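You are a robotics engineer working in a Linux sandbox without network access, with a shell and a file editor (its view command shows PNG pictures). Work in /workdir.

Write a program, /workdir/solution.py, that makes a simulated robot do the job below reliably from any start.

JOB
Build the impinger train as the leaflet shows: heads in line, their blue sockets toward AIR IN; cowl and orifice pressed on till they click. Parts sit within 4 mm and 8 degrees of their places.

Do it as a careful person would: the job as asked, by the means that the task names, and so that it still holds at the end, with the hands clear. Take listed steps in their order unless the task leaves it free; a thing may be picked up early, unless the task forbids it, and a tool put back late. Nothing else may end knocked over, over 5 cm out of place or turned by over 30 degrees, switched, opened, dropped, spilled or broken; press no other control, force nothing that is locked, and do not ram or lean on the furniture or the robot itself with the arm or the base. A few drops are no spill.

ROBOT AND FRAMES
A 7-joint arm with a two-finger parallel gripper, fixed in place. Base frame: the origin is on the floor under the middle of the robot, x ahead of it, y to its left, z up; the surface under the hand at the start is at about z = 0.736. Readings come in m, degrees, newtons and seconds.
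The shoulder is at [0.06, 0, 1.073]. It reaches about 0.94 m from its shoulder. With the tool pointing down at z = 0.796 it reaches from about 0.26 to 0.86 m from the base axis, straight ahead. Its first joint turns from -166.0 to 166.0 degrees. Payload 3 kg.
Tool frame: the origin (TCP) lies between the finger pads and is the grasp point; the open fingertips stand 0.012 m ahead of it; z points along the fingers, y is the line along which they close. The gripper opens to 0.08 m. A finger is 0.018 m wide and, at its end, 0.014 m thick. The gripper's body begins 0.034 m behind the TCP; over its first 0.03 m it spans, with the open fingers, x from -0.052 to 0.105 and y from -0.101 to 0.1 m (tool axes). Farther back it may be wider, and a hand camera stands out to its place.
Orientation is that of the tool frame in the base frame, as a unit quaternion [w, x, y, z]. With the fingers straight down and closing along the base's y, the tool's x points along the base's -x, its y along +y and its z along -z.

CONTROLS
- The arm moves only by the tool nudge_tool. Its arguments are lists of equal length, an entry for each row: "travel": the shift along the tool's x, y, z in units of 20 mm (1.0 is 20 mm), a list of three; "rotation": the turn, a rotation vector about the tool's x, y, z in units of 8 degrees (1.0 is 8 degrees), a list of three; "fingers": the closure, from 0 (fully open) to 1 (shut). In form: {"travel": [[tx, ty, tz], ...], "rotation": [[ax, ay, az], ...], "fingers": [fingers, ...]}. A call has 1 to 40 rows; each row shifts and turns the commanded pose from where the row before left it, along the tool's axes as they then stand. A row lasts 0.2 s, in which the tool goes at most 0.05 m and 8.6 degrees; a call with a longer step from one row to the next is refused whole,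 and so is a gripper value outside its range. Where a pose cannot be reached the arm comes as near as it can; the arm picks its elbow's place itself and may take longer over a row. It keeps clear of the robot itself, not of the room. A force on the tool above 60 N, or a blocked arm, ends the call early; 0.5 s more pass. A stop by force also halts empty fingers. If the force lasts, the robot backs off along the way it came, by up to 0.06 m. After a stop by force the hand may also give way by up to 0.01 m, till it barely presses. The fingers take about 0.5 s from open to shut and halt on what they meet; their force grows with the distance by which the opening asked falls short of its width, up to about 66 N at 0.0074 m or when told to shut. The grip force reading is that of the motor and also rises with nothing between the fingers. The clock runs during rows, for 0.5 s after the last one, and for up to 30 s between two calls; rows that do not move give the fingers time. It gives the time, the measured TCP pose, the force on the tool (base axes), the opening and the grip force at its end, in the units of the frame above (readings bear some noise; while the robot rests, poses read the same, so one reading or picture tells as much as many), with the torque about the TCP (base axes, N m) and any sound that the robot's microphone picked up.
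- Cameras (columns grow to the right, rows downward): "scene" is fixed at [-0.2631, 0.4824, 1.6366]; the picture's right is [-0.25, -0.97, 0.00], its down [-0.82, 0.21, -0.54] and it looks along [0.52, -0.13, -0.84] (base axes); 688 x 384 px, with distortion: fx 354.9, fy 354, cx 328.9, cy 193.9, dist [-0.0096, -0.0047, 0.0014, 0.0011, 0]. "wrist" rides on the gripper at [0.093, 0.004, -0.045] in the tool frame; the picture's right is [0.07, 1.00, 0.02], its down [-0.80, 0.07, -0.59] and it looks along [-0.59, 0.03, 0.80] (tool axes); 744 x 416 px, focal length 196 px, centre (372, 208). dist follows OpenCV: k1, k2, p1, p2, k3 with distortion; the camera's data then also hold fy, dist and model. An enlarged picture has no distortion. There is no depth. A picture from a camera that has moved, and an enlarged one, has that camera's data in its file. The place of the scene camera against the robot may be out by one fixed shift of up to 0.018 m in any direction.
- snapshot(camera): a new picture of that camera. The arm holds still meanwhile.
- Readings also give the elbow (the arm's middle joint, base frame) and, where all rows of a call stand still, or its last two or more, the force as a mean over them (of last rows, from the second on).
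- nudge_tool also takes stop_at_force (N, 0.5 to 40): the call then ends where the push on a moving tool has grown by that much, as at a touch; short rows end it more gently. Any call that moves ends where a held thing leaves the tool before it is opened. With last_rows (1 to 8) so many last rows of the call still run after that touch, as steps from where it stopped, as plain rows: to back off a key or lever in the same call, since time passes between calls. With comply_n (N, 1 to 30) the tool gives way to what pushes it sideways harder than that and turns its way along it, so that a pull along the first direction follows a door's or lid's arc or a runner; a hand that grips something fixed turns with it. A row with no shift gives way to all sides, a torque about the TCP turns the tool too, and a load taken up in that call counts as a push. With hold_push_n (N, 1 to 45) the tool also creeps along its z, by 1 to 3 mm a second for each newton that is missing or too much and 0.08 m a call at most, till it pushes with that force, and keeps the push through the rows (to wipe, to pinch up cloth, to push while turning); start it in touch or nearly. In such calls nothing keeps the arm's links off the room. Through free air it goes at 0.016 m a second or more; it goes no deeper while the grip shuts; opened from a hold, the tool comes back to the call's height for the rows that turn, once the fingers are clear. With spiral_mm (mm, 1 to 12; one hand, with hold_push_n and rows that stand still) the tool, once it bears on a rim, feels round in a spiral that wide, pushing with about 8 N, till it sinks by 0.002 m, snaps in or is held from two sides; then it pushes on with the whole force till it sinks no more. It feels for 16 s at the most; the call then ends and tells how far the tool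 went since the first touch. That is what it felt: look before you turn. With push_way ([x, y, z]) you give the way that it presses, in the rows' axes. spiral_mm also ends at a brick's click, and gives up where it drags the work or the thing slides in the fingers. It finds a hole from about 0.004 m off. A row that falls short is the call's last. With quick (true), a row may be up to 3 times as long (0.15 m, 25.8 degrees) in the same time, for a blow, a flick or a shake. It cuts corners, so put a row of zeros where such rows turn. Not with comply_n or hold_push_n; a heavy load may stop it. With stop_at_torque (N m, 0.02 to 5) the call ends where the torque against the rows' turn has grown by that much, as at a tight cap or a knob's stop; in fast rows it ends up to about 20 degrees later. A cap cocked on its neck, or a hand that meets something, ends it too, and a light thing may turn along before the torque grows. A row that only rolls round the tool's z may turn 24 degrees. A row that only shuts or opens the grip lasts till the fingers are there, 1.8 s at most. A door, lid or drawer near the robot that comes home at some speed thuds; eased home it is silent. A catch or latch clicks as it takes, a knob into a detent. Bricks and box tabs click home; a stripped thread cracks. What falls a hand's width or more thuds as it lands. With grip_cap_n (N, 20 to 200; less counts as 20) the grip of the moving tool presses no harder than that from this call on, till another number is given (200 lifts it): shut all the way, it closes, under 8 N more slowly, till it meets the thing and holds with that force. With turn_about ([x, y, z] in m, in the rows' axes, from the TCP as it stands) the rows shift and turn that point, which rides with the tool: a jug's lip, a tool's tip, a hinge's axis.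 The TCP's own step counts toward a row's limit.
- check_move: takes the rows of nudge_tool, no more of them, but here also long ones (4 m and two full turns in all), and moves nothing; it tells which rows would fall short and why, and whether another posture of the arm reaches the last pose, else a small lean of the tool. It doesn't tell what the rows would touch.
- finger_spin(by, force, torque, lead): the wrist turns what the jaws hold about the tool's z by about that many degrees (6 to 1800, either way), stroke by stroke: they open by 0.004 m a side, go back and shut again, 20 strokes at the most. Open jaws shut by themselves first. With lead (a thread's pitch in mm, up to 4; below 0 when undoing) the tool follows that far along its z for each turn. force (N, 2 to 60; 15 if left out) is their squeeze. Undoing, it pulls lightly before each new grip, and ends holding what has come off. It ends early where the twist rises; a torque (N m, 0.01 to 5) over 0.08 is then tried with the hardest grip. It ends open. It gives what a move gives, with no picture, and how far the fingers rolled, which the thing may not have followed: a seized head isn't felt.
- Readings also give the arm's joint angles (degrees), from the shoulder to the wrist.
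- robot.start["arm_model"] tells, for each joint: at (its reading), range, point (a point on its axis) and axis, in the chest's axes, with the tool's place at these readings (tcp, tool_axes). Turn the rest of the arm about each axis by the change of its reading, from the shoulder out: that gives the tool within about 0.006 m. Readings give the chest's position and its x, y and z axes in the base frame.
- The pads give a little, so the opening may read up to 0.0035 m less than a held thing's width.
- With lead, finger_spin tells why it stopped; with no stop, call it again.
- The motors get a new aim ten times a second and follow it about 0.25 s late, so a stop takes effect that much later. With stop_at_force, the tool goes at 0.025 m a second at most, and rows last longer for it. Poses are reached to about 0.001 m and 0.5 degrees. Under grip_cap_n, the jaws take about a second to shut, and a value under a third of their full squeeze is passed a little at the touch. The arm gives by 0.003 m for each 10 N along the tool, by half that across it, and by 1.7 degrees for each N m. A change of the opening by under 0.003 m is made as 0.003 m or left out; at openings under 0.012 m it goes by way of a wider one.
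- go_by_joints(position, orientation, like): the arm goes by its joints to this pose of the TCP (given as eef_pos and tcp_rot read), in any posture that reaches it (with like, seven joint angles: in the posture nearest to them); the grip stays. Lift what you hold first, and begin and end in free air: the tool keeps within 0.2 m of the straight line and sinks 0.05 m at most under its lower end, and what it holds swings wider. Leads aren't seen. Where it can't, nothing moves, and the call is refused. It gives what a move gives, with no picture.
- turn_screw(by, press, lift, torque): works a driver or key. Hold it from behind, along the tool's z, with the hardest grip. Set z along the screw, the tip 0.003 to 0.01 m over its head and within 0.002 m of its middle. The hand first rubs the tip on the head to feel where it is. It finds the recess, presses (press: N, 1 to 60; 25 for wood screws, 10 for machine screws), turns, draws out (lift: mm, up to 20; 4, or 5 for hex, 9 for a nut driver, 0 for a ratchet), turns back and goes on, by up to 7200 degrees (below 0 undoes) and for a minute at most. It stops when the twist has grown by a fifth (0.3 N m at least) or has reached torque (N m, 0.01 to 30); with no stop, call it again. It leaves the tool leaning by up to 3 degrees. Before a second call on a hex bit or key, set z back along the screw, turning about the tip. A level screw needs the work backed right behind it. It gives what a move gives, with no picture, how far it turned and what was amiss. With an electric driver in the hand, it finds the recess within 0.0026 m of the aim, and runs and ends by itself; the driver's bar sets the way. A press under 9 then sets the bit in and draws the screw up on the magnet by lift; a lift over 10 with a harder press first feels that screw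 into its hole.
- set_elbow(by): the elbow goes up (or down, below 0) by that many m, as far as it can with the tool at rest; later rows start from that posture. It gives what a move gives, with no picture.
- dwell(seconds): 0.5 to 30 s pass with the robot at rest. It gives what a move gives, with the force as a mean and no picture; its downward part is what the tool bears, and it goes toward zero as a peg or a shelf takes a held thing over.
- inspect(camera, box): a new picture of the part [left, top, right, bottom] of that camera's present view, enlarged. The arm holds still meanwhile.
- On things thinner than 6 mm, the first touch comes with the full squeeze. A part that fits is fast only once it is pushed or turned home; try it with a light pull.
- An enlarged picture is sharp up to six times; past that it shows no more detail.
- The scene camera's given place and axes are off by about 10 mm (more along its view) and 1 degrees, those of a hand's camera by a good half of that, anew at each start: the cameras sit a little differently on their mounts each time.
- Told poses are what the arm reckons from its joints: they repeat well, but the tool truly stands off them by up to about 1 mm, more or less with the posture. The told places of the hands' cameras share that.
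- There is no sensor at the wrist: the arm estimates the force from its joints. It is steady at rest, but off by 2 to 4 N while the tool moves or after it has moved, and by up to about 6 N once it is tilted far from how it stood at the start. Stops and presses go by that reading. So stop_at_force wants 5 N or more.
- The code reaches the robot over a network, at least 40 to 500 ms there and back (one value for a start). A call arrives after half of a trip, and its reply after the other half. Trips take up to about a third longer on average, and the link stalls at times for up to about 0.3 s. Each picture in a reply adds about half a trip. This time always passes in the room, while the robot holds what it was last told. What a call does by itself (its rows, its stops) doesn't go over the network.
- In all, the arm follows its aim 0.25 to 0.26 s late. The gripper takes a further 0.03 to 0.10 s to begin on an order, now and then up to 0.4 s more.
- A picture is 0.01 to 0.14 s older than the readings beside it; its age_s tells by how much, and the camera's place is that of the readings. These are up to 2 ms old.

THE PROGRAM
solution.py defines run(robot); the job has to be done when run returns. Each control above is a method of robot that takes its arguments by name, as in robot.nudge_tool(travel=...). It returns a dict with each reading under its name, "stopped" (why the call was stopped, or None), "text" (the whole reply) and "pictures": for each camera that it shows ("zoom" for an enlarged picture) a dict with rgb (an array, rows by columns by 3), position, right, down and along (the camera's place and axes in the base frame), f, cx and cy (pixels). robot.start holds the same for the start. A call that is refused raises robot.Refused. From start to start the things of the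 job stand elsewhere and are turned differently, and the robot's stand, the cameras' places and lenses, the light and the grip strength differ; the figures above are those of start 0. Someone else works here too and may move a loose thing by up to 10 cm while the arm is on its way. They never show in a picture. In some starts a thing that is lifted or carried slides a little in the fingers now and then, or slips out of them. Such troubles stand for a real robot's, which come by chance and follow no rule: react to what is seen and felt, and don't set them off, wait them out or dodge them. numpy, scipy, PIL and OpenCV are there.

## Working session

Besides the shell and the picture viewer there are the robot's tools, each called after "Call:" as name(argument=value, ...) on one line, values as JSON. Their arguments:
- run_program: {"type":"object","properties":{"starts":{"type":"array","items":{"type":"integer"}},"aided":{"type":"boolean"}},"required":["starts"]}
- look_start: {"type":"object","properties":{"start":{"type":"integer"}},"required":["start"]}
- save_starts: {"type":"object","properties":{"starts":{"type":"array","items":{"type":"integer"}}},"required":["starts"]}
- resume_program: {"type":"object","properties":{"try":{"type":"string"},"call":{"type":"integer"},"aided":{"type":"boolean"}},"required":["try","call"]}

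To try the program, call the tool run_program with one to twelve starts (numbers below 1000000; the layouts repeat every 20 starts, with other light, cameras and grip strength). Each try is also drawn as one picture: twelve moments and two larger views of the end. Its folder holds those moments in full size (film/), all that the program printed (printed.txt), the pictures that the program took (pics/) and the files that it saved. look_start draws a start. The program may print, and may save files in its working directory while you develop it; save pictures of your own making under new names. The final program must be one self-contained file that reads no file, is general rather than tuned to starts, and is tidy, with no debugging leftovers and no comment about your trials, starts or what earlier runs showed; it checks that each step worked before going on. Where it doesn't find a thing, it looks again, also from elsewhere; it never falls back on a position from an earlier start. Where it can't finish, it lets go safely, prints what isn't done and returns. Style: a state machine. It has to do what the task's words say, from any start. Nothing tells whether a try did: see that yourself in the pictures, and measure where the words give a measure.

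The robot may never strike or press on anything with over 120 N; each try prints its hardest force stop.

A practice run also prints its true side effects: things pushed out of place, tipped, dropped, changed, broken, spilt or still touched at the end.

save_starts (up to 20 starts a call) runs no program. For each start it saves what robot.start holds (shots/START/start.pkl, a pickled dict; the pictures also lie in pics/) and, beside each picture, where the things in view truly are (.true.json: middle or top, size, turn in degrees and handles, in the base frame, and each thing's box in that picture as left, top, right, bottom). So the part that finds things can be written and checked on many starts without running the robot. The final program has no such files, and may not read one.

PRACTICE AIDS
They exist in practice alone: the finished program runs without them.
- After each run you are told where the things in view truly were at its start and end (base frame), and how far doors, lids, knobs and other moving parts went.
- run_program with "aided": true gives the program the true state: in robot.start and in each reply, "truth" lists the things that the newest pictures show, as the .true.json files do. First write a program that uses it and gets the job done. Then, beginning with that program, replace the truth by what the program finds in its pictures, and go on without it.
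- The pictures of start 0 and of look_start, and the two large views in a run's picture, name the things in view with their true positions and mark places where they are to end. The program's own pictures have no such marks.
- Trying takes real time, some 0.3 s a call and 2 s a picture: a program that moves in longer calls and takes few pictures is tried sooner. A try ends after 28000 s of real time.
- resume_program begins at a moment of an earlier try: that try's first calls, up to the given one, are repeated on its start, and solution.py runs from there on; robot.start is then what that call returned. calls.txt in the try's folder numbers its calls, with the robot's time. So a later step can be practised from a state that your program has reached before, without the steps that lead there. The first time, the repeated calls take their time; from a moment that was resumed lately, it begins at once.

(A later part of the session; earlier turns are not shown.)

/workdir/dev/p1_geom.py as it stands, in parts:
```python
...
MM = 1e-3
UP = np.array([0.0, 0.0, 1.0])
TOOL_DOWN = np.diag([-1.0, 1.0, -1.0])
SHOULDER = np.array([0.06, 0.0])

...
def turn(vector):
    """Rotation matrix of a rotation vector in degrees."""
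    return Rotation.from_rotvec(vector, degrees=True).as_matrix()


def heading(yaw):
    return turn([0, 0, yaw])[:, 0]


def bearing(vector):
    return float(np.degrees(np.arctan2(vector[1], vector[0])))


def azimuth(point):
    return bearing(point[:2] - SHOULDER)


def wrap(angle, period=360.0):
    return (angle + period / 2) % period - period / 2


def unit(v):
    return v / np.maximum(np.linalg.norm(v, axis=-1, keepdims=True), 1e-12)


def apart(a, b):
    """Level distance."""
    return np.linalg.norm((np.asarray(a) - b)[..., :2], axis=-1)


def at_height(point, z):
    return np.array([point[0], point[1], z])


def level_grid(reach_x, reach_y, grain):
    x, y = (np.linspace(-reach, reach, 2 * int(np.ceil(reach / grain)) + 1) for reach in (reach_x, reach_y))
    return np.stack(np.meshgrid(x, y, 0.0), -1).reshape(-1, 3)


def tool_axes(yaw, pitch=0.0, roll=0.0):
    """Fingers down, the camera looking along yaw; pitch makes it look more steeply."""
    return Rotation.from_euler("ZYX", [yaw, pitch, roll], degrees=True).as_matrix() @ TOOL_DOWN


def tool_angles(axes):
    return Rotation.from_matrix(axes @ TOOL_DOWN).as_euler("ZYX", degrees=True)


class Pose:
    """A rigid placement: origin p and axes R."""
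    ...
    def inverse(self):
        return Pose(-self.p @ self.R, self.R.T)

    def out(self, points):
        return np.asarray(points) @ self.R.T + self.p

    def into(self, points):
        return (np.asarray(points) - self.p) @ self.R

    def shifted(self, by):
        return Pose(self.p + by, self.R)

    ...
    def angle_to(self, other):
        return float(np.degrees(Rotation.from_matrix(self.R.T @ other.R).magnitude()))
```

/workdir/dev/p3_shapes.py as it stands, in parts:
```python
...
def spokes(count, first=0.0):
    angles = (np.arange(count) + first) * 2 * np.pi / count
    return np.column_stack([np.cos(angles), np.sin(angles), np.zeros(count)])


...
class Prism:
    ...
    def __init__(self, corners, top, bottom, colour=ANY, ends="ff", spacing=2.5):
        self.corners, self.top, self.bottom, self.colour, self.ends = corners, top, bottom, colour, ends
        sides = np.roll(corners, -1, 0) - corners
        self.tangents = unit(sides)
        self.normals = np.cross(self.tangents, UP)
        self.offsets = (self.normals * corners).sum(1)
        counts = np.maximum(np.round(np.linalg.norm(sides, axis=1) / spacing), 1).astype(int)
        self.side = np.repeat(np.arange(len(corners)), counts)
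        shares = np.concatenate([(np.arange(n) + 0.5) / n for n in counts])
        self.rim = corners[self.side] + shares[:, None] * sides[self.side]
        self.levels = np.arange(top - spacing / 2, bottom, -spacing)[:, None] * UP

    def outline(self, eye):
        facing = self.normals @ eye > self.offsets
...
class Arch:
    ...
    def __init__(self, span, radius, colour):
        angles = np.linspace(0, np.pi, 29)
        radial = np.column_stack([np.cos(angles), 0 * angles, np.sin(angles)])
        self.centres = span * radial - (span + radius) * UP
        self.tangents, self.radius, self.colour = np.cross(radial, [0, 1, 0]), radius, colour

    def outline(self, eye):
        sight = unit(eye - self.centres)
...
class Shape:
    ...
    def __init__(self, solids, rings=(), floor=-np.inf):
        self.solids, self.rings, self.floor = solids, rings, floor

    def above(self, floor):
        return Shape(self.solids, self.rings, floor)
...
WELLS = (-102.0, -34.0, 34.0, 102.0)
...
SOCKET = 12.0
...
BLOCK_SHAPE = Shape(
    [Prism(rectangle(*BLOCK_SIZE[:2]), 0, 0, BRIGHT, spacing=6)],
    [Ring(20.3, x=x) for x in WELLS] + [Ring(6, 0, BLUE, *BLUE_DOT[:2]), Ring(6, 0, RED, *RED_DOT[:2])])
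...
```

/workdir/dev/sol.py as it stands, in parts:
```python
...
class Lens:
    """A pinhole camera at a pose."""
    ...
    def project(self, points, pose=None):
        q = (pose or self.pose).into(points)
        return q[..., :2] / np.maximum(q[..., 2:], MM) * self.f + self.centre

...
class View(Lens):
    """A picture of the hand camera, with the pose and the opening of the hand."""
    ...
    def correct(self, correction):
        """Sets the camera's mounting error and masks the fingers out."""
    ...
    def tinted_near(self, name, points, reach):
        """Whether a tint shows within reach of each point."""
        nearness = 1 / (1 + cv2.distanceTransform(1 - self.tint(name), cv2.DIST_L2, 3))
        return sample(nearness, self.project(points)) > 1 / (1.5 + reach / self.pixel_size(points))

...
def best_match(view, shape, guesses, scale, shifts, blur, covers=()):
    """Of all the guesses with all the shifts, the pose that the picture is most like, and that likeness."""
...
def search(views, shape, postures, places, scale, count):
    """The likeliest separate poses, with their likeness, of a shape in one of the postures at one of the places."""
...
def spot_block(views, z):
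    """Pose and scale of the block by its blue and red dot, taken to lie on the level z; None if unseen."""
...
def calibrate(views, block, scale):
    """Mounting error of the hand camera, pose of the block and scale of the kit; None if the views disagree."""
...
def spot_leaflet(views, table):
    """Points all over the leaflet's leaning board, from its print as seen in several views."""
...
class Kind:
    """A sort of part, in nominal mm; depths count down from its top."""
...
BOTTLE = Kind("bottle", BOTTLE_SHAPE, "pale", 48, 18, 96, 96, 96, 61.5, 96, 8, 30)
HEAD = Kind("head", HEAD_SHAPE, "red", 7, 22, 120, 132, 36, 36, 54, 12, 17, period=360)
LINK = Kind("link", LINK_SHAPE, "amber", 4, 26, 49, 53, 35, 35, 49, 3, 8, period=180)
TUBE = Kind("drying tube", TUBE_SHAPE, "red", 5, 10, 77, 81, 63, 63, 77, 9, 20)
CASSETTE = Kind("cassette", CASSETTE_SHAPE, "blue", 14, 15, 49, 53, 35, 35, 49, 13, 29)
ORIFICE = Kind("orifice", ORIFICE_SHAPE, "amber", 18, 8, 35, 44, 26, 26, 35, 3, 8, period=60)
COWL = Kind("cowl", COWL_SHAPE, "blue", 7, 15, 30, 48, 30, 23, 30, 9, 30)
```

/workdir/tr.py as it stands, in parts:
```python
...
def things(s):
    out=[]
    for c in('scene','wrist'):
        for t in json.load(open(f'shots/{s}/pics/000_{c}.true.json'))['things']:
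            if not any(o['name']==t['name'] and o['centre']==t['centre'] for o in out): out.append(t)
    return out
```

```bash
cd /workdir && cat > dev/p5_arm.py <<'E'


# ---------------------------------------------------------------- the arm

class Halted(Exception):
    """A move did not reach its end."""


def polar(pose):
    """Azimuth, radius and height of a tool pose about the shoulder, then its twist, pitch and roll."""
    yaw, pitch, roll = tool_angles(pose.R)
    twist = wrap(yaw - azimuth(pose.p) - 45) + 45
    return np.array([azimuth(pose.p), apart(pose.p[:2], SHOULDER), pose.p[2], twist, pitch, roll])


def from_polar(angle, radius, z, twist=0.0, pitch=0.0, roll=0.0):
    return Pose(at_height(SHOULDER, z) + radius * heading(angle), tool_axes(angle + twist, pitch, roll))


def wrist_allows(pose):
    return -112 < polar(pose)[3] < 202


def arc(start, end, step=0.035):
    """Poses from start to end, round the shoulder, easing in and out."""
    a, b = polar(start), polar(end)
    d = b - a
    length = np.linalg.norm([np.radians(d[0]) * max(a[1], b[1]), d[1], d[2]])
    angle = np.hypot(d[0] + d[3], d[4]) + abs(d[5])
    share = np.linspace(0, 1, int(1.3 * max(length / step, angle / 8.4)) + 2)[1:]
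    share -= 0.3 * np.sin(2 * np.pi * share) / (2 * np.pi)
    return [from_polar(*row) for row in a + share[:, None] * d]


class Arm:
    """Moves the tool to poses of the base frame and takes pictures with the hand camera."""
    FULL_OPENING = 0.08

    def __init__(self, robot):
        self.robot = robot
        self.heard = ""
        self.read(robot.start)
        self.aim = self.tool
        self.opening = self.FULL_OPENING
        self.lens = Lens(robot.start["pictures"]["wrist"])
        self.mount = self.tool.inverse() @ self.lens.told
        self.correction = Pose(np.zeros(3))

    def read(self, reply):
        self.tool = Pose(reply["eef_pos"], Rotation.from_quat(np.roll(reply["tcp_rot"], -1)).as_matrix())
        self.force = np.array(reply.get("mean force", reply["wrist_force"]))
        self.width = reply["width"]
        self.heard += str(reply.get("heard", ""))

    def send(self, poses, **options):
        """Runs through the poses; raises Halted where that ends early."""
        for first in range(0, len(poses), 40):
            chain = [self.aim] + poses[first:first + 40]
            rows = [a.inverse() @ b for a, b in zip(chain, chain[1:])]
            reply = self.robot.nudge_tool(
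                travel=[(row.p / 0.02).tolist() for row in rows],
                rotation=[(Rotation.from_matrix(row.R).as_rotvec(degrees=True) / 8).tolist() for row in rows],
                fingers=[float(np.clip(1 - self.opening / self.FULL_OPENING, 0, 1))] * len(rows), **options)
            self.read(reply)
            self.aim = chain[-1]
            if reply["stopped"] or "out of reach" in reply["text"]:
                self.aim = self.tool
                raise Halted(reply["stopped"] or "out of reach")

    def move(self, *goals):
        """Goes through free air to each of the goals in turn, and settles."""
        poses = [pose for a, b in zip((self.aim,) + goals, goals) for pose in arc(a, b)]
        self.send(poses + poses[-1:])
        if np.linalg.norm(self.tool.p - self.aim.p) > 3 * MM or self.tool.angle_to(self.aim) > 1.5:
            self.aim = self.tool
            self.send(arc(self.aim, goals[-1]) + [goals[-1]])

    def shift(self, by, step, **options):
        """Goes straight by so much, in rows of that step at most."""
        count = int(np.linalg.norm(by) / step) + 1
        self.send([self.aim.shifted(by * (i + 1) / count) for i in range(count)], **options)

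    def feel(self, by, step, force=8.0):
        """Like shift, but stops at a touch; tells whether there was one."""
        aim, tool = self.aim, self.tool
        try:
            self.shift(by, step, stop_at_force=force)
        except Halted as why:
            if "reach" in str(why):
                raise
            self.aim = aim.shifted(unit(by) * (unit(by) @ (self.tool.p - tool.p)))
            return True
        return False

    def grip(self, opening):
        self.opening = opening
        self.send([self.aim] * 3)

    @property
    def camera(self):
        """The hand camera in the tool's frame."""
        return self.mount @ self.correction

    def watching(self, point, height, lean, axes):
        """The tool pose with these axes from which the camera looks down on a point, leaning by so many degrees."""
        eye = point + height * (UP - heading(tool_angles(axes)[0]) * np.tan(np.radians(lean)))
        return Pose(eye - axes @ self.camera.p, axes)

    def clearance(self, tool, opening, points):
        """Least distance from the hand at a pose to the points; below zero where it would hit one."""
        half, (x, _, z) = opening / 2 / MM, self.camera.p / MM
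        low, high = np.array([
            [(-9, half, -6), (9, half + 14, 12)],
            [(-11, half + 4, -18), (11, half + 23, -6)],
            [(-12, half + 8, -34), (12, half + 35, -18)],
            [(-36, -1, -44), (36, 102, -34)],
            [(-52, -1, -120), (40, 104, -44)],
            [(30, -1, -120), (x + 22, 28, z + 12)],
            [(-70, -1, -300), (70, 70, -120)]]).transpose(1, 0, 2)
        local = tool.into(points[apart(points, tool.p) < 0.3]) / MM
        local[:, 1] = np.abs(local[:, 1])
        beyond = np.maximum(low - local[:, None], local[:, None] - high)
        return (np.linalg.norm(beyond.clip(0), axis=2) + beyond.max(2).clip(None, 0)).min(initial=100) * MM

    def picture(self, box):
        picture = self.robot.inspect(camera="wrist", box=[int(v) for v in box])["pictures"]["zoom"]
        return View(picture, self.mount, self.correction, self.width)

    def look(self, points, margin):
        """An enlarged picture of these points and a margin round them."""
        points = np.reshape(points, (-1, 1, 3)) + margin * np.vstack([np.eye(3), -np.eye(3)])
        uv = self.lens.project(points.reshape(-1, 3), self.tool @ self.camera).clip(0, self.lens.size)
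        half = np.maximum(np.ptp(uv, axis=0), self.lens.size / 6) / 2
        middle = ((uv.min(0) + uv.max(0)) / 2).clip(half, self.lens.size - half)
        return self.picture([*(middle - half), *(middle + half)])

    def look_ahead(self):
        """Two pictures that cover the bench under and beyond the hand."""
        return [self.picture(np.tile(self.lens.size, 2) * box) for box in ([.24, 0, .76, .52], [.25, .43, .75, .93])]
E
python3 - <<'E'
s=open('/workdir/dev/p3_shapes.py').read()
s=s.replace('''        self.levels = np.arange(top - spacing / 2, bottom, -spacing)[:, None] * UP
''','''        self.levels = np.arange(top - spacing / 2, bottom, -spacing)[:, None] * UP
        self.skin = np.vstack([self.rim[::2] + z * UP for z in np.linspace(top, bottom, int(top - bottom) // 12 + 2)])
''')
s=s.replace('''        self.tangents, self.radius, self.colour = np.cross(radial, [0, 1, 0]), radius, colour
''','''        self.tangents, self.radius, self.colour = np.cross(radial, [0, 1, 0]), radius, colour
        self.skin = np.vstack([self.centres + radius * way for way in (radial, *spokes(2, 0.5))])[::2]
''')
s=s.replace('''        self.solids, self.rings, self.floor = solids, rings, floor
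''','''        self.solids, self.rings, self.floor = solids, rings, floor
        self.skin = np.vstack([solid.skin[solid.skin[:, 2] >= floor] for solid in solids])
''')
open('/workdir/dev/p3_shapes.py','w').write(s)
E
cat >> dev/p6_kit.py <<'E'
BLOCK = Kind("cooling block", BLOCK_SHAPE, "pale", 0, 42, 42, 42, 42, 42, 0, 0, 0, period=360)


@dataclass(eq=False)
class Part:
    """A part and its pose. One of the train has its sockets, as (part, x), and a pose once it is in."""
    kind: Kind
    pose: Pose = None
    sockets: list = field(default_factory=list)


def plan_train(block):
    """The parts of the train in the leaflet's order."""
    bottles = [Part(BOTTLE, sockets=[(block, x)]) for x in WELLS]
    heads = [Part(HEAD, sockets=[(bottle, 0.0)]) for bottle in bottles]
    links = [Part(LINK, sockets=[(a, SOCKET), (b, -SOCKET)]) for a, b in zip(heads, heads[1:])]
    tube = Part(TUBE, sockets=[(heads[-1], SOCKET)])
    cassette = Part(CASSETTE, sockets=[(heads[0], -SOCKET)])
    ends = [tube, cassette, Part(ORIFICE, sockets=[(tube, 0.0)]), Part(COWL, sockets=[(cassette, 0.0)])]
    return bottles[::-1] + heads[::-1] + links + ends
E
cat > dev/p7_job.py <<'E'


# ---------------------------------------------------------------- what is known of the bench

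class Bench:
    """Where things are, as last seen."""

    def __init__(self):
        self.block = Part(BLOCK)
        self.train = plan_train(self.block)
        self.loose = []
        self.scale = None
        self.leaflet = np.zeros((0, 3))
        self.racks = np.zeros((0, 3))

    @property
    def top(self):
        return self.block.pose.p[2] - BLOCK.length * self.scale

    @property
    def built(self):
        return [part for part in self.train if part.pose]

    @property
    def missing(self):
        return [part for part in self.train if not part.pose]

    def at_depth(self, pose, depth):
        return pose.out(-depth * self.scale * UP)

    def skin(self, shape, pose):
        return pose.out(shape.skin * self.scale)

    def showing(self, part):
        """The piece of a part's shape that stands out of its socket or rack."""
        return part.kind.shape.above(-(part.kind.proud if part.sockets else part.kind.bare))

    def obstacles(self, but=()):
        parts = [part for part in [self.block] + self.built + self.loose if part not in but]
        return np.vstack([self.leaflet, self.racks] + [self.skin(part.kind.shape, part.pose) for part in parts])

    def covers(self, part):
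        """What may stand in front of a part."""
        reach = 0.2 if part is self.block else 0.1
        return [(other.kind.shape, other.pose) for other in self.built + self.loose
                if other is not part and apart(other.pose.p, part.pose.p) < reach]

    def seat(self, part):
        """The pose in which a part of the train belongs."""
        mouths = [host.pose.out([x * self.scale, 0, 0]) for host, x in part.sockets]
        yaw = bearing(mouths[1] - mouths[0]) if len(mouths) > 1 else self.block.pose.yaw
        return Pose.upright(np.mean(mouths, 0) + part.kind.proud * self.scale * UP, yaw)

    def spot_loose(self, views):
        """Finds the parts that still stand ready; tells whether all were found."""
        needed = Counter(part.kind for part in self.missing)
        grid = level_grid(0.9, 0.9, 2.5 * MM)
        grid = grid[(np.abs(apart(grid, 0) - 0.56) < 0.34) & (grid[:, 0] > -0.3)] + at_height(SHOULDER, self.top)
        candidates = []
        for kind, count in needed.items():
            places = grid + kind.stored * self.scale * UP
            reach = (15 if kind in (HEAD, CASSETTE, COWL) else 2) * self.scale
            votes = sum(v.tinted_near(kind.tint, places - kind.tint_depth * self.scale * UP, reach) for v in views)
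            postures = [Pose.upright(np.zeros(3), yaw) for yaw in np.arange(0, kind.period or 1, 12)]
            found = search(views, kind.shape.above(-kind.bare), postures, places[votes > 1], self.scale, count + 8)
            candidates += [(score, Part(kind, pose)) for pose, score in found if score > (0.35 if kind is ORIFICE else 0.45)]
        self.loose = []
        for _, part in sorted(candidates, key=lambda c: -c[0]):
            taken = np.vstack([self.leaflet] + [self.skin(p.kind.shape, p.pose) for p in self.loose + self.built])
            if needed[part.kind] and apart(taken, part.pose.p).min(initial=1) > 12 * self.scale:
                needed[part.kind] -= 1
                self.loose.append(part)
        self.racks = np.vstack([self.racks] + [
            self.at_depth(part.pose, part.kind.bare) + radius * self.scale * spokes(radius)
            for part in self.loose if part.kind is not BOTTLE for radius in (14, 28, 40)])
        return not any(needed.values())

    def refit(self, part, views, reach, covers=()):
        """Updates a part's pose from views, within reach (mm) of the old one; tells whether it was there."""
        shape, covers = self.showing(part), self.covers(part) + list(covers)
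        foot = Pose(self.at_depth(part.pose, part.kind.plug - 7))
        upright = Pose.upright(foot.p, part.pose.yaw)
        leans = level_grid(8, 8, 4) if part.kind in (TUBE, CASSETTE, LINK) else np.zeros((1, 3))
        twists = (-12, 0, 12) if part.kind in (HEAD, ORIFICE) else (0,)
        guesses = [upright @ Pose(np.zeros(3), turn(lean + twist * UP)) @ Pose(-part.pose.into(foot.p))
                   for lean in leans for twist in twists]
        grain = max(reach / 12, 0.6)
        guess, _ = best_match(views[-1], shape, guesses, self.scale, level_grid(reach, reach, grain) * MM,
                              0.7 * grain * MM, covers)
        lean = {BLOCK: 0, BOTTLE: 0.4, COWL: 0.5, HEAD: 0.7}.get(part.kind, 3)
        pose, score = fit(views, shape, guess, self.scale, [3, 3, 0.15, lean, lean, 5 * bool(part.kind.period)],
                          frame=foot, covers=covers)
        if score > 0.4:
            part.pose = pose
        return score > 0.4


# ---------------------------------------------------------------- the job

class Builder:
    """The state machine: each state is a method that returns the next one."""
    PATIENCE = 8

    def __init__(self, robot):
        self.arm = Arm(robot)
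        self.refused = robot.Refused
        self.bench = Bench()
        self.visits = Counter()
        self.views = []         # recent pictures that the next state goes on with
        self.wanted = None      # the part of the train that is being fitted,
        self.source = None      # the part that is picked up for it,
        self.held = None        # and its pose in the tool's frame while it is in the fingers

    def run(self):
        state = self.survey
        while state:
            self.visits[state, self.wanted] += 1
            if self.visits[state, self.wanted] > self.PATIENCE:
                return self.give_up(state)
            try:
                state = state()
            except (Halted, self.refused):
                state = self.recover

    def tries(self, state):
        return self.visits[state, self.wanted]

    # -- helpers

    @property
    def carried(self):
        """Pose of the held part in the base frame."""
        return self.arm.tool @ self.held

    def gap(self, kind):
        """The opening with which a part is approached and left."""
        return kind.grip_width * self.bench.scale + 10 * MM

    def holds(self):
        return abs(self.arm.width - self.wanted.kind.grip_width * self.bench.scale + MM) < 3.5 * MM

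    def travel(self, goal):
        """Up, across over everything that stands on the bench, and down to the goal."""
        arm, bench = self.arm, self.bench
        hang = 0.012
        if self.held:
            hang = max(hang, *(pose.p[2] - bench.skin(self.wanted.kind.shape, pose @ self.held)[:, 2].min()
                               for pose in arc(arm.aim, goal)))
        tallest = max([bench.top + HEAD.stored * bench.scale] + [part.pose.p[2] for part in bench.built])
        for z in np.arange(tallest + hang + 0.025, bench.top + 0.42, 0.02):
            ends = [Pose(at_height(pose.p, max(z, pose.p[2])), pose.R) for pose in (arm.aim, goal)]
            if min(arm.clearance(pose.shifted((0.012 - hang) * UP * k), 0.04, bench.leaflet)
                   for pose in arc(*ends) for k in (0, 1)) > 0.02:
                break
        arm.move(*ends, goal)

    def merit(self, tool, obstacles):
        """How good a tool pose is: clear of things first, then easy on the wrist."""
        room = self.arm.clearance(tool, self.gap(self.wanted.kind), obstacles) / MM
        return min(room, 12) + 5 * min(room - 2, 0) - abs(polar(tool)[3] - 10) / 60 - 1000 * (not wrist_allows(tool))

    def placing(self, held):
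        """Merit and tool pose of the best way to bring a part, held like this, to its seat."""
        kind, seat = self.wanted.kind, self.bench.seat(self.wanted)
        obstacles = self.bench.obstacles(but=[self.source, self.wanted] + [host for host, _ in self.wanted.sockets])
        options = []
        for twist in range(-180, 180, 180 if kind is LINK else 15):
            tool = Pose.upright(seat.p, seat.yaw + twist) @ held.inverse()
            options.append((self.merit(tool, obstacles) - (kind is HEAD) * 5 * abs(twist), tool))
        return max(options, key=lambda option: option[0])

    def grasp(self):
        """The best tool pose for picking the source up."""
        kind, pose = self.source.kind, self.source.pose
        middle = self.bench.at_depth(pose, kind.grip_depth)
        obstacles = self.bench.obstacles(but=[self.source])
        if kind in (HEAD, LINK):
            tools = [Pose(middle, tool_axes(pose.yaw + twist)) for twist in (0, 180)]
            return max(tools, key=lambda tool: self.merit(tool, obstacles) + self.placing(tool.inverse() @ pose)[0])
        return max((Pose(middle, tool_axes(yaw)) for yaw in range(0, 360, 10)), key=lambda t: self.merit(t, obstacles))

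    def see(self, part, reach):
        """Takes a close picture of a part and updates its pose; tells whether it was within reach (mm)."""
        view = self.arm.look(self.bench.skin(self.bench.showing(part), part.pose), (reach + 6) * MM)
        return self.bench.refit(part, [view], reach)

    def see_held(self):
        """Measures how the part lies in the fingers; tells whether it was seen there."""
        shape, scale = self.wanted.kind.shape, self.bench.scale
        view = self.arm.look(self.bench.skin(shape, self.carried), 0.012)
        guesses = [view.tool @ Pose(np.zeros(3), turn([roll, pitch, 0])) @ self.held
                   for roll in (0, -2, 2, -4, 4) for pitch in (0, -3, 3, -6, 6, -10, 10, -15, 15)]
        slides = np.mgrid[-3:4, -1:2, -4:13].reshape(3, -1).T * MM @ view.tool.R.T
        guess, _ = best_match(view, shape, guesses, scale, slides, 0.7 * MM)
        fits = [fit([view], shape, start, scale, [1.5, 0.7, 2, 3, 3, 2 * bool(self.wanted.kind.period)], frame=view.tool)
                for start in (view.tool @ self.held, guess)]
        pose, score = fits[fits[1][1] > fits[0][1] + 0.03]
        if score > 0.35:
            self.held = view.tool.inverse() @ pose
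        return score > 0.35

    def see_sockets(self, reach):
        """Adds a picture of what takes the part to the views, and updates the seat from all of them."""
        hosts = [host for host, _ in self.wanted.sockets]
        points = np.vstack([self.bench.skin(self.bench.showing(host), host.pose) for host in hosts])
        self.views.append(self.arm.look(points, 0.012))
        covers = [(self.wanted.kind.shape, self.carried)]
        return all([self.bench.refit(host, self.views, reach, covers) for host in hosts])

    def offset(self):
        """From the held part's plug to where that belongs."""
        plug = self.wanted.kind.plug
        return self.bench.at_depth(self.bench.seat(self.wanted), plug) - self.bench.at_depth(self.carried, plug)

    # -- states: getting to know the bench

    def survey(self):
        """Sweeps the camera over the bench, on another ring each time."""
        arm = self.arm
        radius, first = ((0.40, 95), (0.58, 100), (0.48, 108))[(self.tries(self.survey) - 1) % 3]
        angles = np.linspace(first, 55 - first, int(radius / 0.066))
        arm.move(Pose(at_height(arm.aim.p, SURVEY_HEIGHT), arm.aim.R))
        arm.opening = arm.FULL_OPENING
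        self.views = self.views[-16:] if self.tries(self.survey) > 1 else []
        for angle in angles if azimuth(arm.aim.p) > 27 else angles[::-1]:
            arm.move(from_polar(angle, radius, SURVEY_HEIGHT))
            self.views += arm.look_ahead()
        return self.take_stock if self.bench.block.pose else self.measure_block

    def measure_block(self):
        """Looks at the block from all round: that gives its place, the kit's size and the camera's true mount."""
        arm = self.arm
        spotted = spot_block(self.views, BENCH_HEIGHT + BLOCK.length * MM)
        if not spotted:
            return self.survey
        pose, scale = spotted
        views = []
        for twist, height, lean, pitch in ((-90, .33, 30, 0), (-90, .28, -15, 30), (0, .36, 20, 0), (0, .26, 20, 0),
                                           (90, .33, 30, 0), (90, .28, -15, 30), (180, .32, 12, 5)):
            arm.move(arm.watching(pose.p, height, lean, tool_axes(azimuth(pose.p) + twist, pitch)))
            views.append(arm.look(pose.out(BLOCK_SHAPE.skin * scale), 0.025))
        result = calibrate(views, pose, scale)
        if not result:
            return self.survey
        arm.correction, self.bench.block.pose, self.bench.scale = result
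        for view in self.views:
            view.correct(arm.correction)
        return self.take_stock

    def take_stock(self):
        self.bench.leaflet = spot_leaflet(self.views, self.bench.top)
        return self.choose if self.bench.spot_loose(self.views) else self.survey

    # -- states: fitting one part

    def choose(self):
        """Takes the leaflet's next part, and for it the loose one nearest the block."""
        bench = self.bench
        if not bench.missing:
            return self.finish
        self.wanted = bench.missing[0]
        self.source = min((part for part in bench.loose if part.kind is self.wanted.kind),
                          key=lambda part: apart(part.pose.p, bench.block.pose.p), default=None)
        return self.approach if self.source else self.survey

    def approach(self):
        """Comes down over the part in two stages, and looks at each whether it is still there."""
        arm, kind = self.arm, self.source.kind
        over_top = kind.grip_depth * self.bench.scale * UP
        arm.opening = arm.FULL_OPENING * 0.7
        self.travel(self.grasp().shifted(over_top + 0.08 * UP))
        if not self.see(self.source, 16):
            return self.survey
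        grasp = self.grasp()
        arm.opening = self.gap(kind)
        arm.move(grasp.shifted(over_top + 0.07 * UP), grasp.shifted(over_top + 0.024 * UP))
        return self.pick if self.see(self.source, 5) else self.approach

    def pick(self):
        arm, source = self.arm, self.source
        way = self.bench.at_depth(source.pose, source.kind.grip_depth) - arm.tool.p
        arm.shift(at_height(way, -6 * MM), 3 * MM)
        way = self.bench.at_depth(source.pose, source.kind.grip_depth) - arm.tool.p
        if arm.feel(way, 3 * MM):
            return self.recover
        arm.grip(0.0)
        if not self.holds():
            return self.recover
        self.held = arm.tool.inverse() @ source.pose
        if source in self.bench.loose:
            self.bench.loose.remove(source)
        self.wanted.pose = None
        return self.lift

    def lift(self):
        """Draws the part straight out of its rack."""
        kind = self.wanted.kind
        self.arm.shift(((kind.length - kind.bare) * self.bench.scale + 0.015) * UP, 6 * MM)
        return self.carry if self.holds() else self.recover

    def carry(self):
        """Brings the part to the train, and looks steeply down on its socket."""
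        arm, bench = self.arm, self.bench
        tool = self.placing(self.held)[1]
        mouth = bench.at_depth(bench.seat(self.wanted), self.wanted.kind.proud)
        tallest = max(part.pose.p[2] for part in [bench.block] + bench.built + bench.loose
                      if apart(part.pose.p, mouth) < 0.17)
        tip = bench.at_depth(tool @ self.held, self.wanted.kind.length)
        height = (tool @ arm.camera).p[2] - tip[2] + tallest + 0.025 - mouth[2]
        self.travel(arm.watching(mouth, height, 14, tool.R))
        self.views = []
        if not (self.holds() and self.see_held()):
            return self.recover
        return self.align if self.see_sockets(8) else self.carry

    def align(self):
        """Hangs the part plumb over its socket, and measures both once more."""
        kind = self.wanted.kind
        above = ((kind.length - kind.proud) * self.bench.scale + 0.016) * UP
        for _ in range(3):
            seat = self.bench.seat(self.wanted)
            if kind in (HEAD, LINK):
                tool = self.placing(self.held)[1].shifted(above)
            else:
                tool = Pose.upright(seat.p + above, self.carried.yaw) @ self.held.inverse()
            self.arm.move(Pose(at_height(tool.p, max(tool.p[2], self.arm.aim.p[2])), tool.R), tool)
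            planned = self.held
            if not (self.holds() and self.see_held()):
                return self.recover
            if planned.angle_to(self.held) < 1.2:
                break
        self.views = self.views[:1]
        return self.insert if self.see_sockets(3) else self.carry

    def insert(self):
        """Lowers the part till it touches; it has to get down to its seat."""
        arm, kind = self.arm, self.wanted.kind
        entry = (kind.plug - kind.proud) * self.bench.scale
        self.free_force = arm.force[2]
        arm.heard = ""
        touched = any(arm.feel(self.offset() + (entry + gap) * UP, 3 * MM) for gap in (10 * MM, 5 * MM, 1.5 * MM))
        for height, step in ((entry - 4 * MM, MM), (3 * MM, 3 * MM), (-6 * MM, MM)):
            way = self.offset()[2] + height
            touched = touched or (way < 0 and arm.feel(way * UP, step, 7.0))
        if not self.holds():
            return self.recover
        if touched and self.offset()[2] > -3.5 * MM:
            return self.press if kind in (COWL, ORIFICE) else self.release
        arm.shift(max(self.offset()[2] + (kind.length - kind.proud) * self.bench.scale + 0.016, 0.005) * UP, 4 * MM)
        return self.carry

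    def bear(self, by):
        """Presses harder or less hard, and keeps the part over its seat."""
        self.arm.shift(at_height(0.6 * self.offset(), -by), 2 * MM)
        return self.arm.force[2] - self.free_force

    def press(self):
        """Pushes on till the part clicks, then takes the load off again."""
        push = 0.0
        while "snap" not in self.arm.heard and push < 48 and self.offset()[2] < 6 * MM:
            push = self.bear(0.8 * MM)
        for _ in range(15):
            if push > 3:
                push = self.bear(-1.2 * MM)
        return self.release

    def release(self):
        self.arm.grip(self.gap(self.wanted.kind))
        self.wanted.pose = Pose.upright(self.bench.seat(self.wanted).p, self.carried.yaw)
        self.held = None
        self.arm.shift(0.03 * UP, 5 * MM)
        return self.verify

    def verify(self):
        """Looks whether the part stayed in its seat."""
        self.arm.opening = self.arm.FULL_OPENING * 0.7
        self.arm.move(self.arm.aim.shifted(0.05 * UP))
        self.see(self.wanted, 6)
        return self.choose

    # -- states: mishaps and the end

    def recover(self):
        arm = self.arm
        if self.held and self.holds():
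            arm.shift(0.02 * UP, 4 * MM)
            return self.carry
        lost, self.held = self.held, None
        arm.grip(max(arm.opening, arm.width + 8 * MM))
        arm.shift(0.04 * UP, 5 * MM)
        return self.approach if self.source and not lost else self.survey

    def finish(self):
        self.arm.move(Pose(at_height(self.arm.aim.p, SURVEY_HEIGHT), self.arm.aim.R))
        print("The impinger train is built.")

    def give_up(self, state):
        print("Not done:", state.__name__, ", ".join(part.kind.name for part in self.bench.missing))


def run(robot):
    Builder(robot).run()
E
sed -i 's/^SHOULDER = np.array(\[0.06, 0.0\])/SHOULDER = np.array([0.06, 0.0])\nBENCH_HEIGHT = 0.74  # roughly; the true one is measured\nSURVEY_HEIGHT = BENCH_HEIGHT + 0.37/' dev/p1_geom.py
cat > dev/spy.py <<'E'


# ================= development logging only
import pickle, time, traceback
OUT=[]; EV=[]; G={}
def say(*a): OUT.append(' '.join(str(x) for x in a))
def r1(v,k=1e3): return str(np.round(np.asarray(v,float)*k,1).tolist()).replace(',','')
NAME={'bottle':'impinger bottle','head':'impinger head','link':'amber link tube','drying tube':'drying tube','cassette':'inlet filter cassette','orifice':'brass orifice','cowl':'inlet cowl','cooling block':'cooling block'}
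class Spy:
    def __init__(s,r): s._r=r; s.start=r.start; s.Refused=r.Refused; s.T=r.start.get('truth',[]); s.n=0; s.t=0
    def __getattr__(s,name):
        def call(**kw):
            try: r=getattr(s._r,name)(**kw)
            except s.Refused as e: s.n+=1; say('   REFUSED',s.n,name,e); raise
            s.n+=1; s.t=r.get('time',s.t)
            if name=='inspect': s.T=r.get('truth',[]); EV.append(dict(ev='pic',n=s.n,T=s.T,w=G['b'].arm.width,state=G.get('state'),cam={k:v for k,v in r['pictures']['zoom'].items() if k!='rgb'}))
            elif r.get('stopped') or r.get('heard') or 'out of reach' in r['text']:
                say('   #%d'%s.n,'STOP',str(r.get('stopped'))[:110],'| heard',r.get('heard'),'F',r1(r['wrist_force'],1),'w',r1(r['width']),r1(r['eef_pos']),[l[:150] for l in r['text'].split('\n') if 'out of reach' in l] or '')
            return r
        return call
def truth_err(kind,pose):
    b=G['b'].bench; c=b.at_depth(pose,kind.length/2)
    t=min([t for t in G['r'].T if t['name']==NAME[kind.name]],key=lambda t:np.linalg.norm(c-t['centre']),default=None)
    if not t: return 'tilt %.1f'%pose.tilt
    return 'err %s tilt %.1f/%s%s'%(r1(c-t['centre']),pose.tilt,t['tilt'],' dyaw %.1f'%wrap(pose.yaw-t['yaw'],kind.period) if kind.period else '')
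_fit=fit
def fit(*a,**k):
    r=_fit(*a,**k); G.setdefault('sc',[]).append(round(r[1],2)); return r
def P2(p): return p and (p.p,p.R)
def snapshot():
    B=G['b']; b=B.bench
    return dict(n=G['r'].n,block=P2(b.block.pose),train=[P2(p.pose) for p in b.train],loose=[(p.kind.name,P2(p.pose)) for p in b.loose],scale=b.scale,held=P2(B.held),wanted=b.train.index(B.wanted) if B.wanted else None,corr=P2(B.arm.correction),mount=P2(B.arm.mount),tool=P2(B.arm.tool),aim=P2(B.arm.aim),opening=B.arm.opening,leaflet=b.leaflet,racks=b.racks)
def patch(cls,name,after,snap=False):
    f=getattr(cls,name)
    def g(s,*a,**k):
        G['sc']=[]
        if snap: EV.append(dict(snapshot(),ev=name))
        r=f(s,*a,**k); after(s,r,*a); return r
    g.__name__=name; setattr(cls,name,g)
patch(Bench,'refit',lambda s,r,part,*a: say('   #%d refit'%G['r'].n,part.kind.name,r,G['sc'],truth_err(part.kind,part.pose),('seat '+r1(part.pose.p-s.seat(part).p)) if part.sockets else ''),True)
patch(Builder,'see_held',lambda s,r,*a: say('   #%d held'%G['r'].n,r,G['sc'],r1(s.held.p),truth_err(s.wanted.kind,s.carried)),True)
patch(Bench,'spot_loose',lambda s,r,*a: say('   stock',r,len(s.leaflet),[(p.kind.name[:4],*np.round(p.pose.p[:2]*1e3).astype(int).tolist(),round(p.pose.tilt)) for p in s.loose]))
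patch(Arm,'feel',lambda s,r,*a: G['b'].held and say('   #%d feel'%G['r'].n,r,'off',r1(G['b'].offset()),'F',r1(s.force,1)))
patch(Arm,'grip',lambda s,r,*a: say('   #%d grip'%G['r'].n,r1(s.width)))
patch(Builder,'bear',lambda s,r,*a: say('   bear %.1f'%r,'off',r1(s.offset()),'F',r1(s.arm.force,1),'w',r1(s.arm.width)))
def state(name):
    f=getattr(Builder,name)
    def g(s,*a):
        G['state']=name; EV.append(dict(snapshot(),ev='state',state=name))
        say('#%d t%.0f'%(G['r'].n,G['r'].t),name.upper(),'%s %d'%(s.wanted.kind.name,s.bench.train.index(s.wanted)) if s.wanted else ''); return f(s,*a)
    g.__name__=name; setattr(Builder,name,g)
names=list(Builder.__dict__)
for n in names[names.index('survey'):]:
    if not n.startswith('_') and n!='bear': state(n)
def run(robot):
    G['r']=Spy(robot); G['b']=B=Builder(G['r'])
    try: B.run()
    except Exception: say(traceback.format_exc()); print(OUT[-1][-600:])
    open('log.txt','w').write('\n'.join(OUT)+'\n'); pickle.dump(EV,open('ev.pkl','wb'))
    print('again:',[(k[0].__name__,k[1] and B.bench.train.index(k[1]),v) for k,v in B.visits.items() if v>1])
E
cat > build.sh <<'E'
cd /workdir; cat dev/p[0-9]*.py > dev/sol.py
if [ "$1" = spy ]; then cat dev/sol.py dev/spy.py > solution.py; fi
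if [ "$1" = final ]; then cp dev/sol.py solution.py; fi
python3 -c "import sys; sys.path.insert(0,'.'); import solution"
E
bash build.sh spy; python3 - <<'E'
import sys; sys.path.insert(0,'dev'); sys.path.insert(0,'.')
from d8 import *; from tr import things
R=sorted((round(float(apart(top(t)[:2],SHOULDER)),3),s,t['name'][-6:]) for s in range(20) for t in things(s) if t['name'].split()[-1] in('bottle','head','tube','cassette','cowl','orifice'))
print(R[:5],R[-12:])
E
```

```text
[(0.342, 11, 'bottle'), (0.359, 13, 'bottle'), (0.388, 9, 'k tube'), (0.395, 1, 'k tube'), (0.401, 8, 'bottle')] [(0.755, 19, 'r head'), (0.761, 12, 'r head'), (0.763, 1, 'r head'), (0.766, 17, 'r head'), (0.771, 16, 'r head'), (0.772, 10, 'r head'), (0.785, 14, 'r head'), (0.788, 12, 'r head'), (0.796, 2, 'r head'), (0.801, 9, 'r head'), (0.812, 10, 'r head'), (0.843, 2, 'r head')]
```

Call:
run_program(starts=[20,21,22,24], aided=true)

```text
start 20: the program ran to its end; ended at 511 s after 322 calls; force stops 0; side effects: imp bend is still touched; picture: runs/009_start20/film.png
truly, at the start (base frame, m): impinger head middle [0.163, 0.722, 0.81], turned -55.0 degrees; impinger bottle middle [0.108, 0.609, 0.785], turned -69.0 degrees; impinger head middle [0.208, 0.68, 0.81], turned -141.0 degrees; impinger bottle middle [0.158, 0.495, 0.785], turned -7.0 degrees; impinger head middle [0.253, 0.638, 0.81], turned -100.0 degrees; impinger bottle middle [0.19, 0.391, 0.785], turned -22.0 degrees; impinger head middle [0.298, 0.596, 0.81], turned -44.0 degrees; amber link tube middle [0.462, 0.135, 0.765], turned 111.0 degrees; amber link tube middle [0.491, 0.059, 0.765], turned 111.0 degrees; amber link tube middle [0.52, -0.018, 0.765], turned 111.0 degrees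; inlet filter cassette middle [0.527, 0.169, 0.765], turned 2.0 degrees; drying tube middle [0.571, 0.057, 0.78], turned 112.0 degrees; inlet cowl middle [0.527, 0.1, 0.77], turned 146.0 degrees; brass orifice middle [0.592, 0.001, 0.763], turned -156.0 degrees; cooling block middle [0.325, 0.363, 0.758], turned -95.0 degrees; impinger head stand middle [0.23, 0.659, 0.785], turned -43.0 degrees
truly, at the end (base frame, m): impinger bottle middle [0.334, 0.468, 0.793], turned -56.0 degrees; impinger head middle [0.334, 0.468, 0.817], turned -93.0 degrees; impinger bottle middle [0.328, 0.398, 0.793], turned -74.0 degrees; impinger head middle [0.328, 0.398, 0.817], turned -95.0 degrees; impinger bottle middle [0.322, 0.329, 0.793], turned -42.0 degrees; impinger head middle [0.322, 0.33, 0.817], turned -95.0 degrees; impinger bottle middle [0.317, 0.26, 0.793], turned -42.0 degrees; impinger head middle [0.317, 0.26, 0.817], turned -95.0 degrees; amber link tube middle [0.331, 0.429, 0.923], turned 84.0 degrees; amber link tube middle [0.491, 0.059, 0.765], turned 111.0 degrees; amber link tube middle [0.52, -0.018, 0.765], turned 111.0 degrees; inlet filter cassette middle [0.527, 0.169, 0.765], turned 2.0 degrees; drying tube middle [0.571, 0.057, 0.78], turned 112.0 degrees; inlet cowl middle [0.527, 0.1, 0.77], turned 146.0 degrees; brass orifice middle [0.592, 0.001, 0.763], turned -156.0 degrees; cooling block middle [0.325, 0.363, 0.758], turned -95.0 degrees
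Not done: carry link, link, link, drying tube, cassette, orifice, cowl
again: [('carry', 8, 9), ('align', 8, 8), ('insert', 8, 6)]

start 21: the program ran to its end; ended at 541 s after 335 calls; force stops 0; side effects: imp bend is still touched; picture: runs/009_start21/film.png
truly, at the start (base frame, m): impinger bottle middle [0.355, 0.422, 0.783], turned -83.0 degrees; impinger head middle [0.613, 0.525, 0.809], turned -63.0 degrees; impinger bottle middle [0.432, 0.428, 0.783], turned -108.0 degrees; impinger head middle [0.603, 0.461, 0.809], turned -127.0 degrees; impinger bottle middle [0.345, 0.358, 0.783], turned -48.0 degrees; impinger head middle [0.594, 0.396, 0.809], turned -124.0 degrees; impinger bottle middle [0.441, 0.333, 0.783], turned -66.0 degrees; impinger head middle [0.584, 0.332, 0.809], turned 23.0 degrees; amber link tube middle [0.402, -0.197, 0.762], turned 116.0 degrees; amber link tube middle [0.44, -0.275, 0.762], turned 116.0 degrees; amber link tube middle [0.478, -0.352, 0.762], turned 116.0 degrees; inlet filter cassette middle [0.468, -0.155, 0.762], turned -131.0 degrees; drying tube middle [0.524, -0.269, 0.777], turned 143.0 degrees; inlet cowl middle [0.491, -0.226, 0.767], turned -172.0 degrees; brass orifice middle [0.552, -0.326, 0.76], turned 64.0 degrees; impinger head stand middle [0.598, 0.428, 0.783], turned -98.0 degrees
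truly, at the end (base frame, m): impinger bottle middle [0.411, 0.136, 0.791], turned -139.0 degrees; impinger head middle [0.412, 0.136, 0.817], turned -41.0 degrees; impinger bottle middle [0.467, 0.088, 0.791], turned -149.0 degrees; impinger head middle [0.468, 0.088, 0.817], turned -46.0 degrees; impinger bottle middle [0.522, 0.04, 0.791], turned -88.0 degrees; impinger head middle [0.523, 0.04, 0.817], turned -41.0 degrees; impinger bottle middle [0.578, -0.009, 0.791], turned -107.0 degrees; impinger head middle [0.578, -0.009, 0.817], turned -41.0 degrees; amber link tube middle [0.431, 0.118, 0.932], turned 142.0 degrees; amber link tube middle [0.44, -0.275, 0.762], turned 116.0 degrees; amber link tube middle [0.478, -0.352, 0.762], turned 116.0 degrees; inlet filter cassette middle [0.467, -0.155, 0.762], turned -131.0 degrees; drying tube middle [0.524, -0.269, 0.777], turned 143.0 degrees; inlet cowl middle [0.491, -0.226, 0.767], turned -172.0 degrees; brass orifice middle [0.552, -0.325, 0.76], turned 64.0 degrees; cooling block middle [0.494, 0.064, 0.754], turned -41.0 degrees
Not done: carry link, link, link, drying tube, cassette, orifice, cowl
again: [('carry', 8, 9), ('align', 8, 8), ('insert', 8, 7)]

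start 22: the program ran to its end; ended at 429 s after 241 calls; force stops 0; side effects: imp head is still touched; picture: runs/009_start22/film.png
truly, at the start (base frame, m): impinger bottle middle [0.254, 0.622, 0.792], turned -58.0 degrees; impinger head middle [0.25, 0.821, 0.816], turned 107.0 degrees; impinger bottle middle [0.299, 0.547, 0.792], turned -31.0 degrees; impinger head middle [0.275, 0.766, 0.816], turned 37.0 degrees; impinger bottle middle [0.202, 0.4, 0.792], turned -20.0 degrees; impinger head middle [0.3, 0.711, 0.816], turned -76.0 degrees; impinger bottle middle [0.21, 0.543, 0.792], turned -6.0 degrees; impinger head middle [0.325, 0.656, 0.816], turned 111.0 degrees; amber link tube middle [0.498, 0.149, 0.772], turned 131.0 degrees; amber link tube middle [0.551, 0.088, 0.772], turned 131.0 degrees; amber link tube middle [0.603, 0.027, 0.772], turned 131.0 degrees; inlet filter cassette middle [0.548, 0.203, 0.773], turned -13.0 degrees; drying tube middle [0.625, 0.113, 0.787], turned -101.0 degrees; inlet cowl middle [0.584, 0.146, 0.777], turned 61.0 degrees; brass orifice middle [0.664, 0.069, 0.771], turned 124.0 degrees; fittings holder middle [0.578, 0.112, 0.753], turned -49.0 degrees
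truly, at the end (base frame, m): impinger bottle middle [0.313, 0.407, 0.799], turned -5.0 degrees; impinger head middle [0.25, 0.821, 0.816], turned 107.0 degrees; impinger bottle middle [0.423, 0.328, 0.799], turned -21.0 degrees; impinger head middle [0.269, 0.749, 1.037], turned 36.0 degrees; impinger bottle middle [0.478, 0.287, 0.799], turned -56.0 degrees; impinger head middle [0.422, 0.328, 0.823], turned -35.0 degrees; impinger bottle middle [0.368, 0.368, 0.799], turned 3.0 degrees; impinger head middle [0.479, 0.287, 0.823], turned -35.0 degrees; amber link tube middle [0.498, 0.149, 0.772], turned 131.0 degrees; amber link tube middle [0.551, 0.088, 0.772], turned 131.0 degrees; amber link tube middle [0.603, 0.027, 0.772], turned 131.0 degrees; inlet filter cassette middle [0.548, 0.203, 0.773], turned -13.0 degrees; drying tube middle [0.625, 0.113, 0.787], turned -101.0 degrees; inlet cowl middle [0.584, 0.146, 0.777], turned 61.0 degrees; impinger head stand middle [0.287, 0.739, 0.792], turned -65.0 degrees
Not done: recover head, head, link, link, link, drying tube, cassette, orifice, cowl
again: [('survey', None, 2), ('take_stock', None, 2), ('carry', 4, 4), ('align', 4, 4), ('recover', 6, 9)]

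start 24: the program ran to its end; ended at 523 s after 396 calls; force stops 0; side effects: imp bend is still touched; picture: runs/009_start24/film.png
truly, at the start (base frame, m): impinger bottle middle [0.303, 0.403, 0.789], turned -76.0 degrees; impinger head middle [0.481, 0.579, 0.811], turned 121.0 degrees; impinger bottle middle [0.279, 0.506, 0.789], turned -85.0 degrees; impinger head middle [0.487, 0.523, 0.811], turned -169.0 degrees; impinger bottle middle [0.324, 0.358, 0.789], turned -63.0 degrees; impinger head middle [0.492, 0.467, 0.811], turned 27.0 degrees; impinger bottle middle [0.42, 0.385, 0.789], turned -52.0 degrees; impinger head middle [0.497, 0.411, 0.811], turned 76.0 degrees; amber link tube middle [0.607, -0.061, 0.77], turned 104.0 degrees; amber link tube middle [0.625, -0.133, 0.77], turned 104.0 degrees; amber link tube middle [0.643, -0.206, 0.77], turned 104.0 degrees; inlet filter cassette middle [0.671, -0.037, 0.77], turned -33.0 degrees; drying tube middle [0.697, -0.145, 0.784], turned -112.0 degrees; inlet cowl middle [0.681, -0.104, 0.775], turned 91.0 degrees; brass orifice middle [0.71, -0.197, 0.769], turned 158.0 degrees; cooling block middle [0.503, 0.118, 0.763], turned -71.0 degrees
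truly, at the end (base frame, m): impinger bottle middle [0.493, 0.147, 0.795], turned -87.0 degrees; impinger head middle [0.472, 0.209, 0.818], turned -70.0 degrees; impinger bottle middle [0.472, 0.208, 0.795], turned -110.0 degrees; impinger head middle [0.493, 0.148, 0.818], turned -71.0 degrees; impinger bottle middle [0.513, 0.088, 0.795], turned -88.0 degrees; impinger head middle [0.513, 0.088, 0.818], turned -71.0 degrees; impinger bottle middle [0.534, 0.027, 0.795], turned -63.0 degrees; impinger head middle [0.534, 0.026, 0.818], turned -70.0 degrees; amber link tube middle [0.484, 0.175, 0.916], turned 108.0 degrees; amber link tube middle [0.625, -0.133, 0.77], turned 104.0 degrees; amber link tube middle [0.643, -0.206, 0.77], turned 104.0 degrees; inlet filter cassette middle [0.671, -0.037, 0.77], turned -33.0 degrees; drying tube middle [0.697, -0.144, 0.784], turned -111.0 degrees; inlet cowl middle [0.681, -0.104, 0.775], turned 91.0 degrees; brass orifice middle [0.711, -0.197, 0.769], turned 158.0 degrees; cooling block middle [0.503, 0.118, 0.763], turned -71.0 degrees
Not done: carry link, link, link, drying tube, cassette, orifice, cowl
again: [('carry', 4, 4), ('align', 4, 4), ('carry', 5, 7), ('align', 5, 7), ('carry', 7, 2), ('align', 7, 2), ('carry', 8, 9), ('align', 8, 8), ('insert', 8, 7)]
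```

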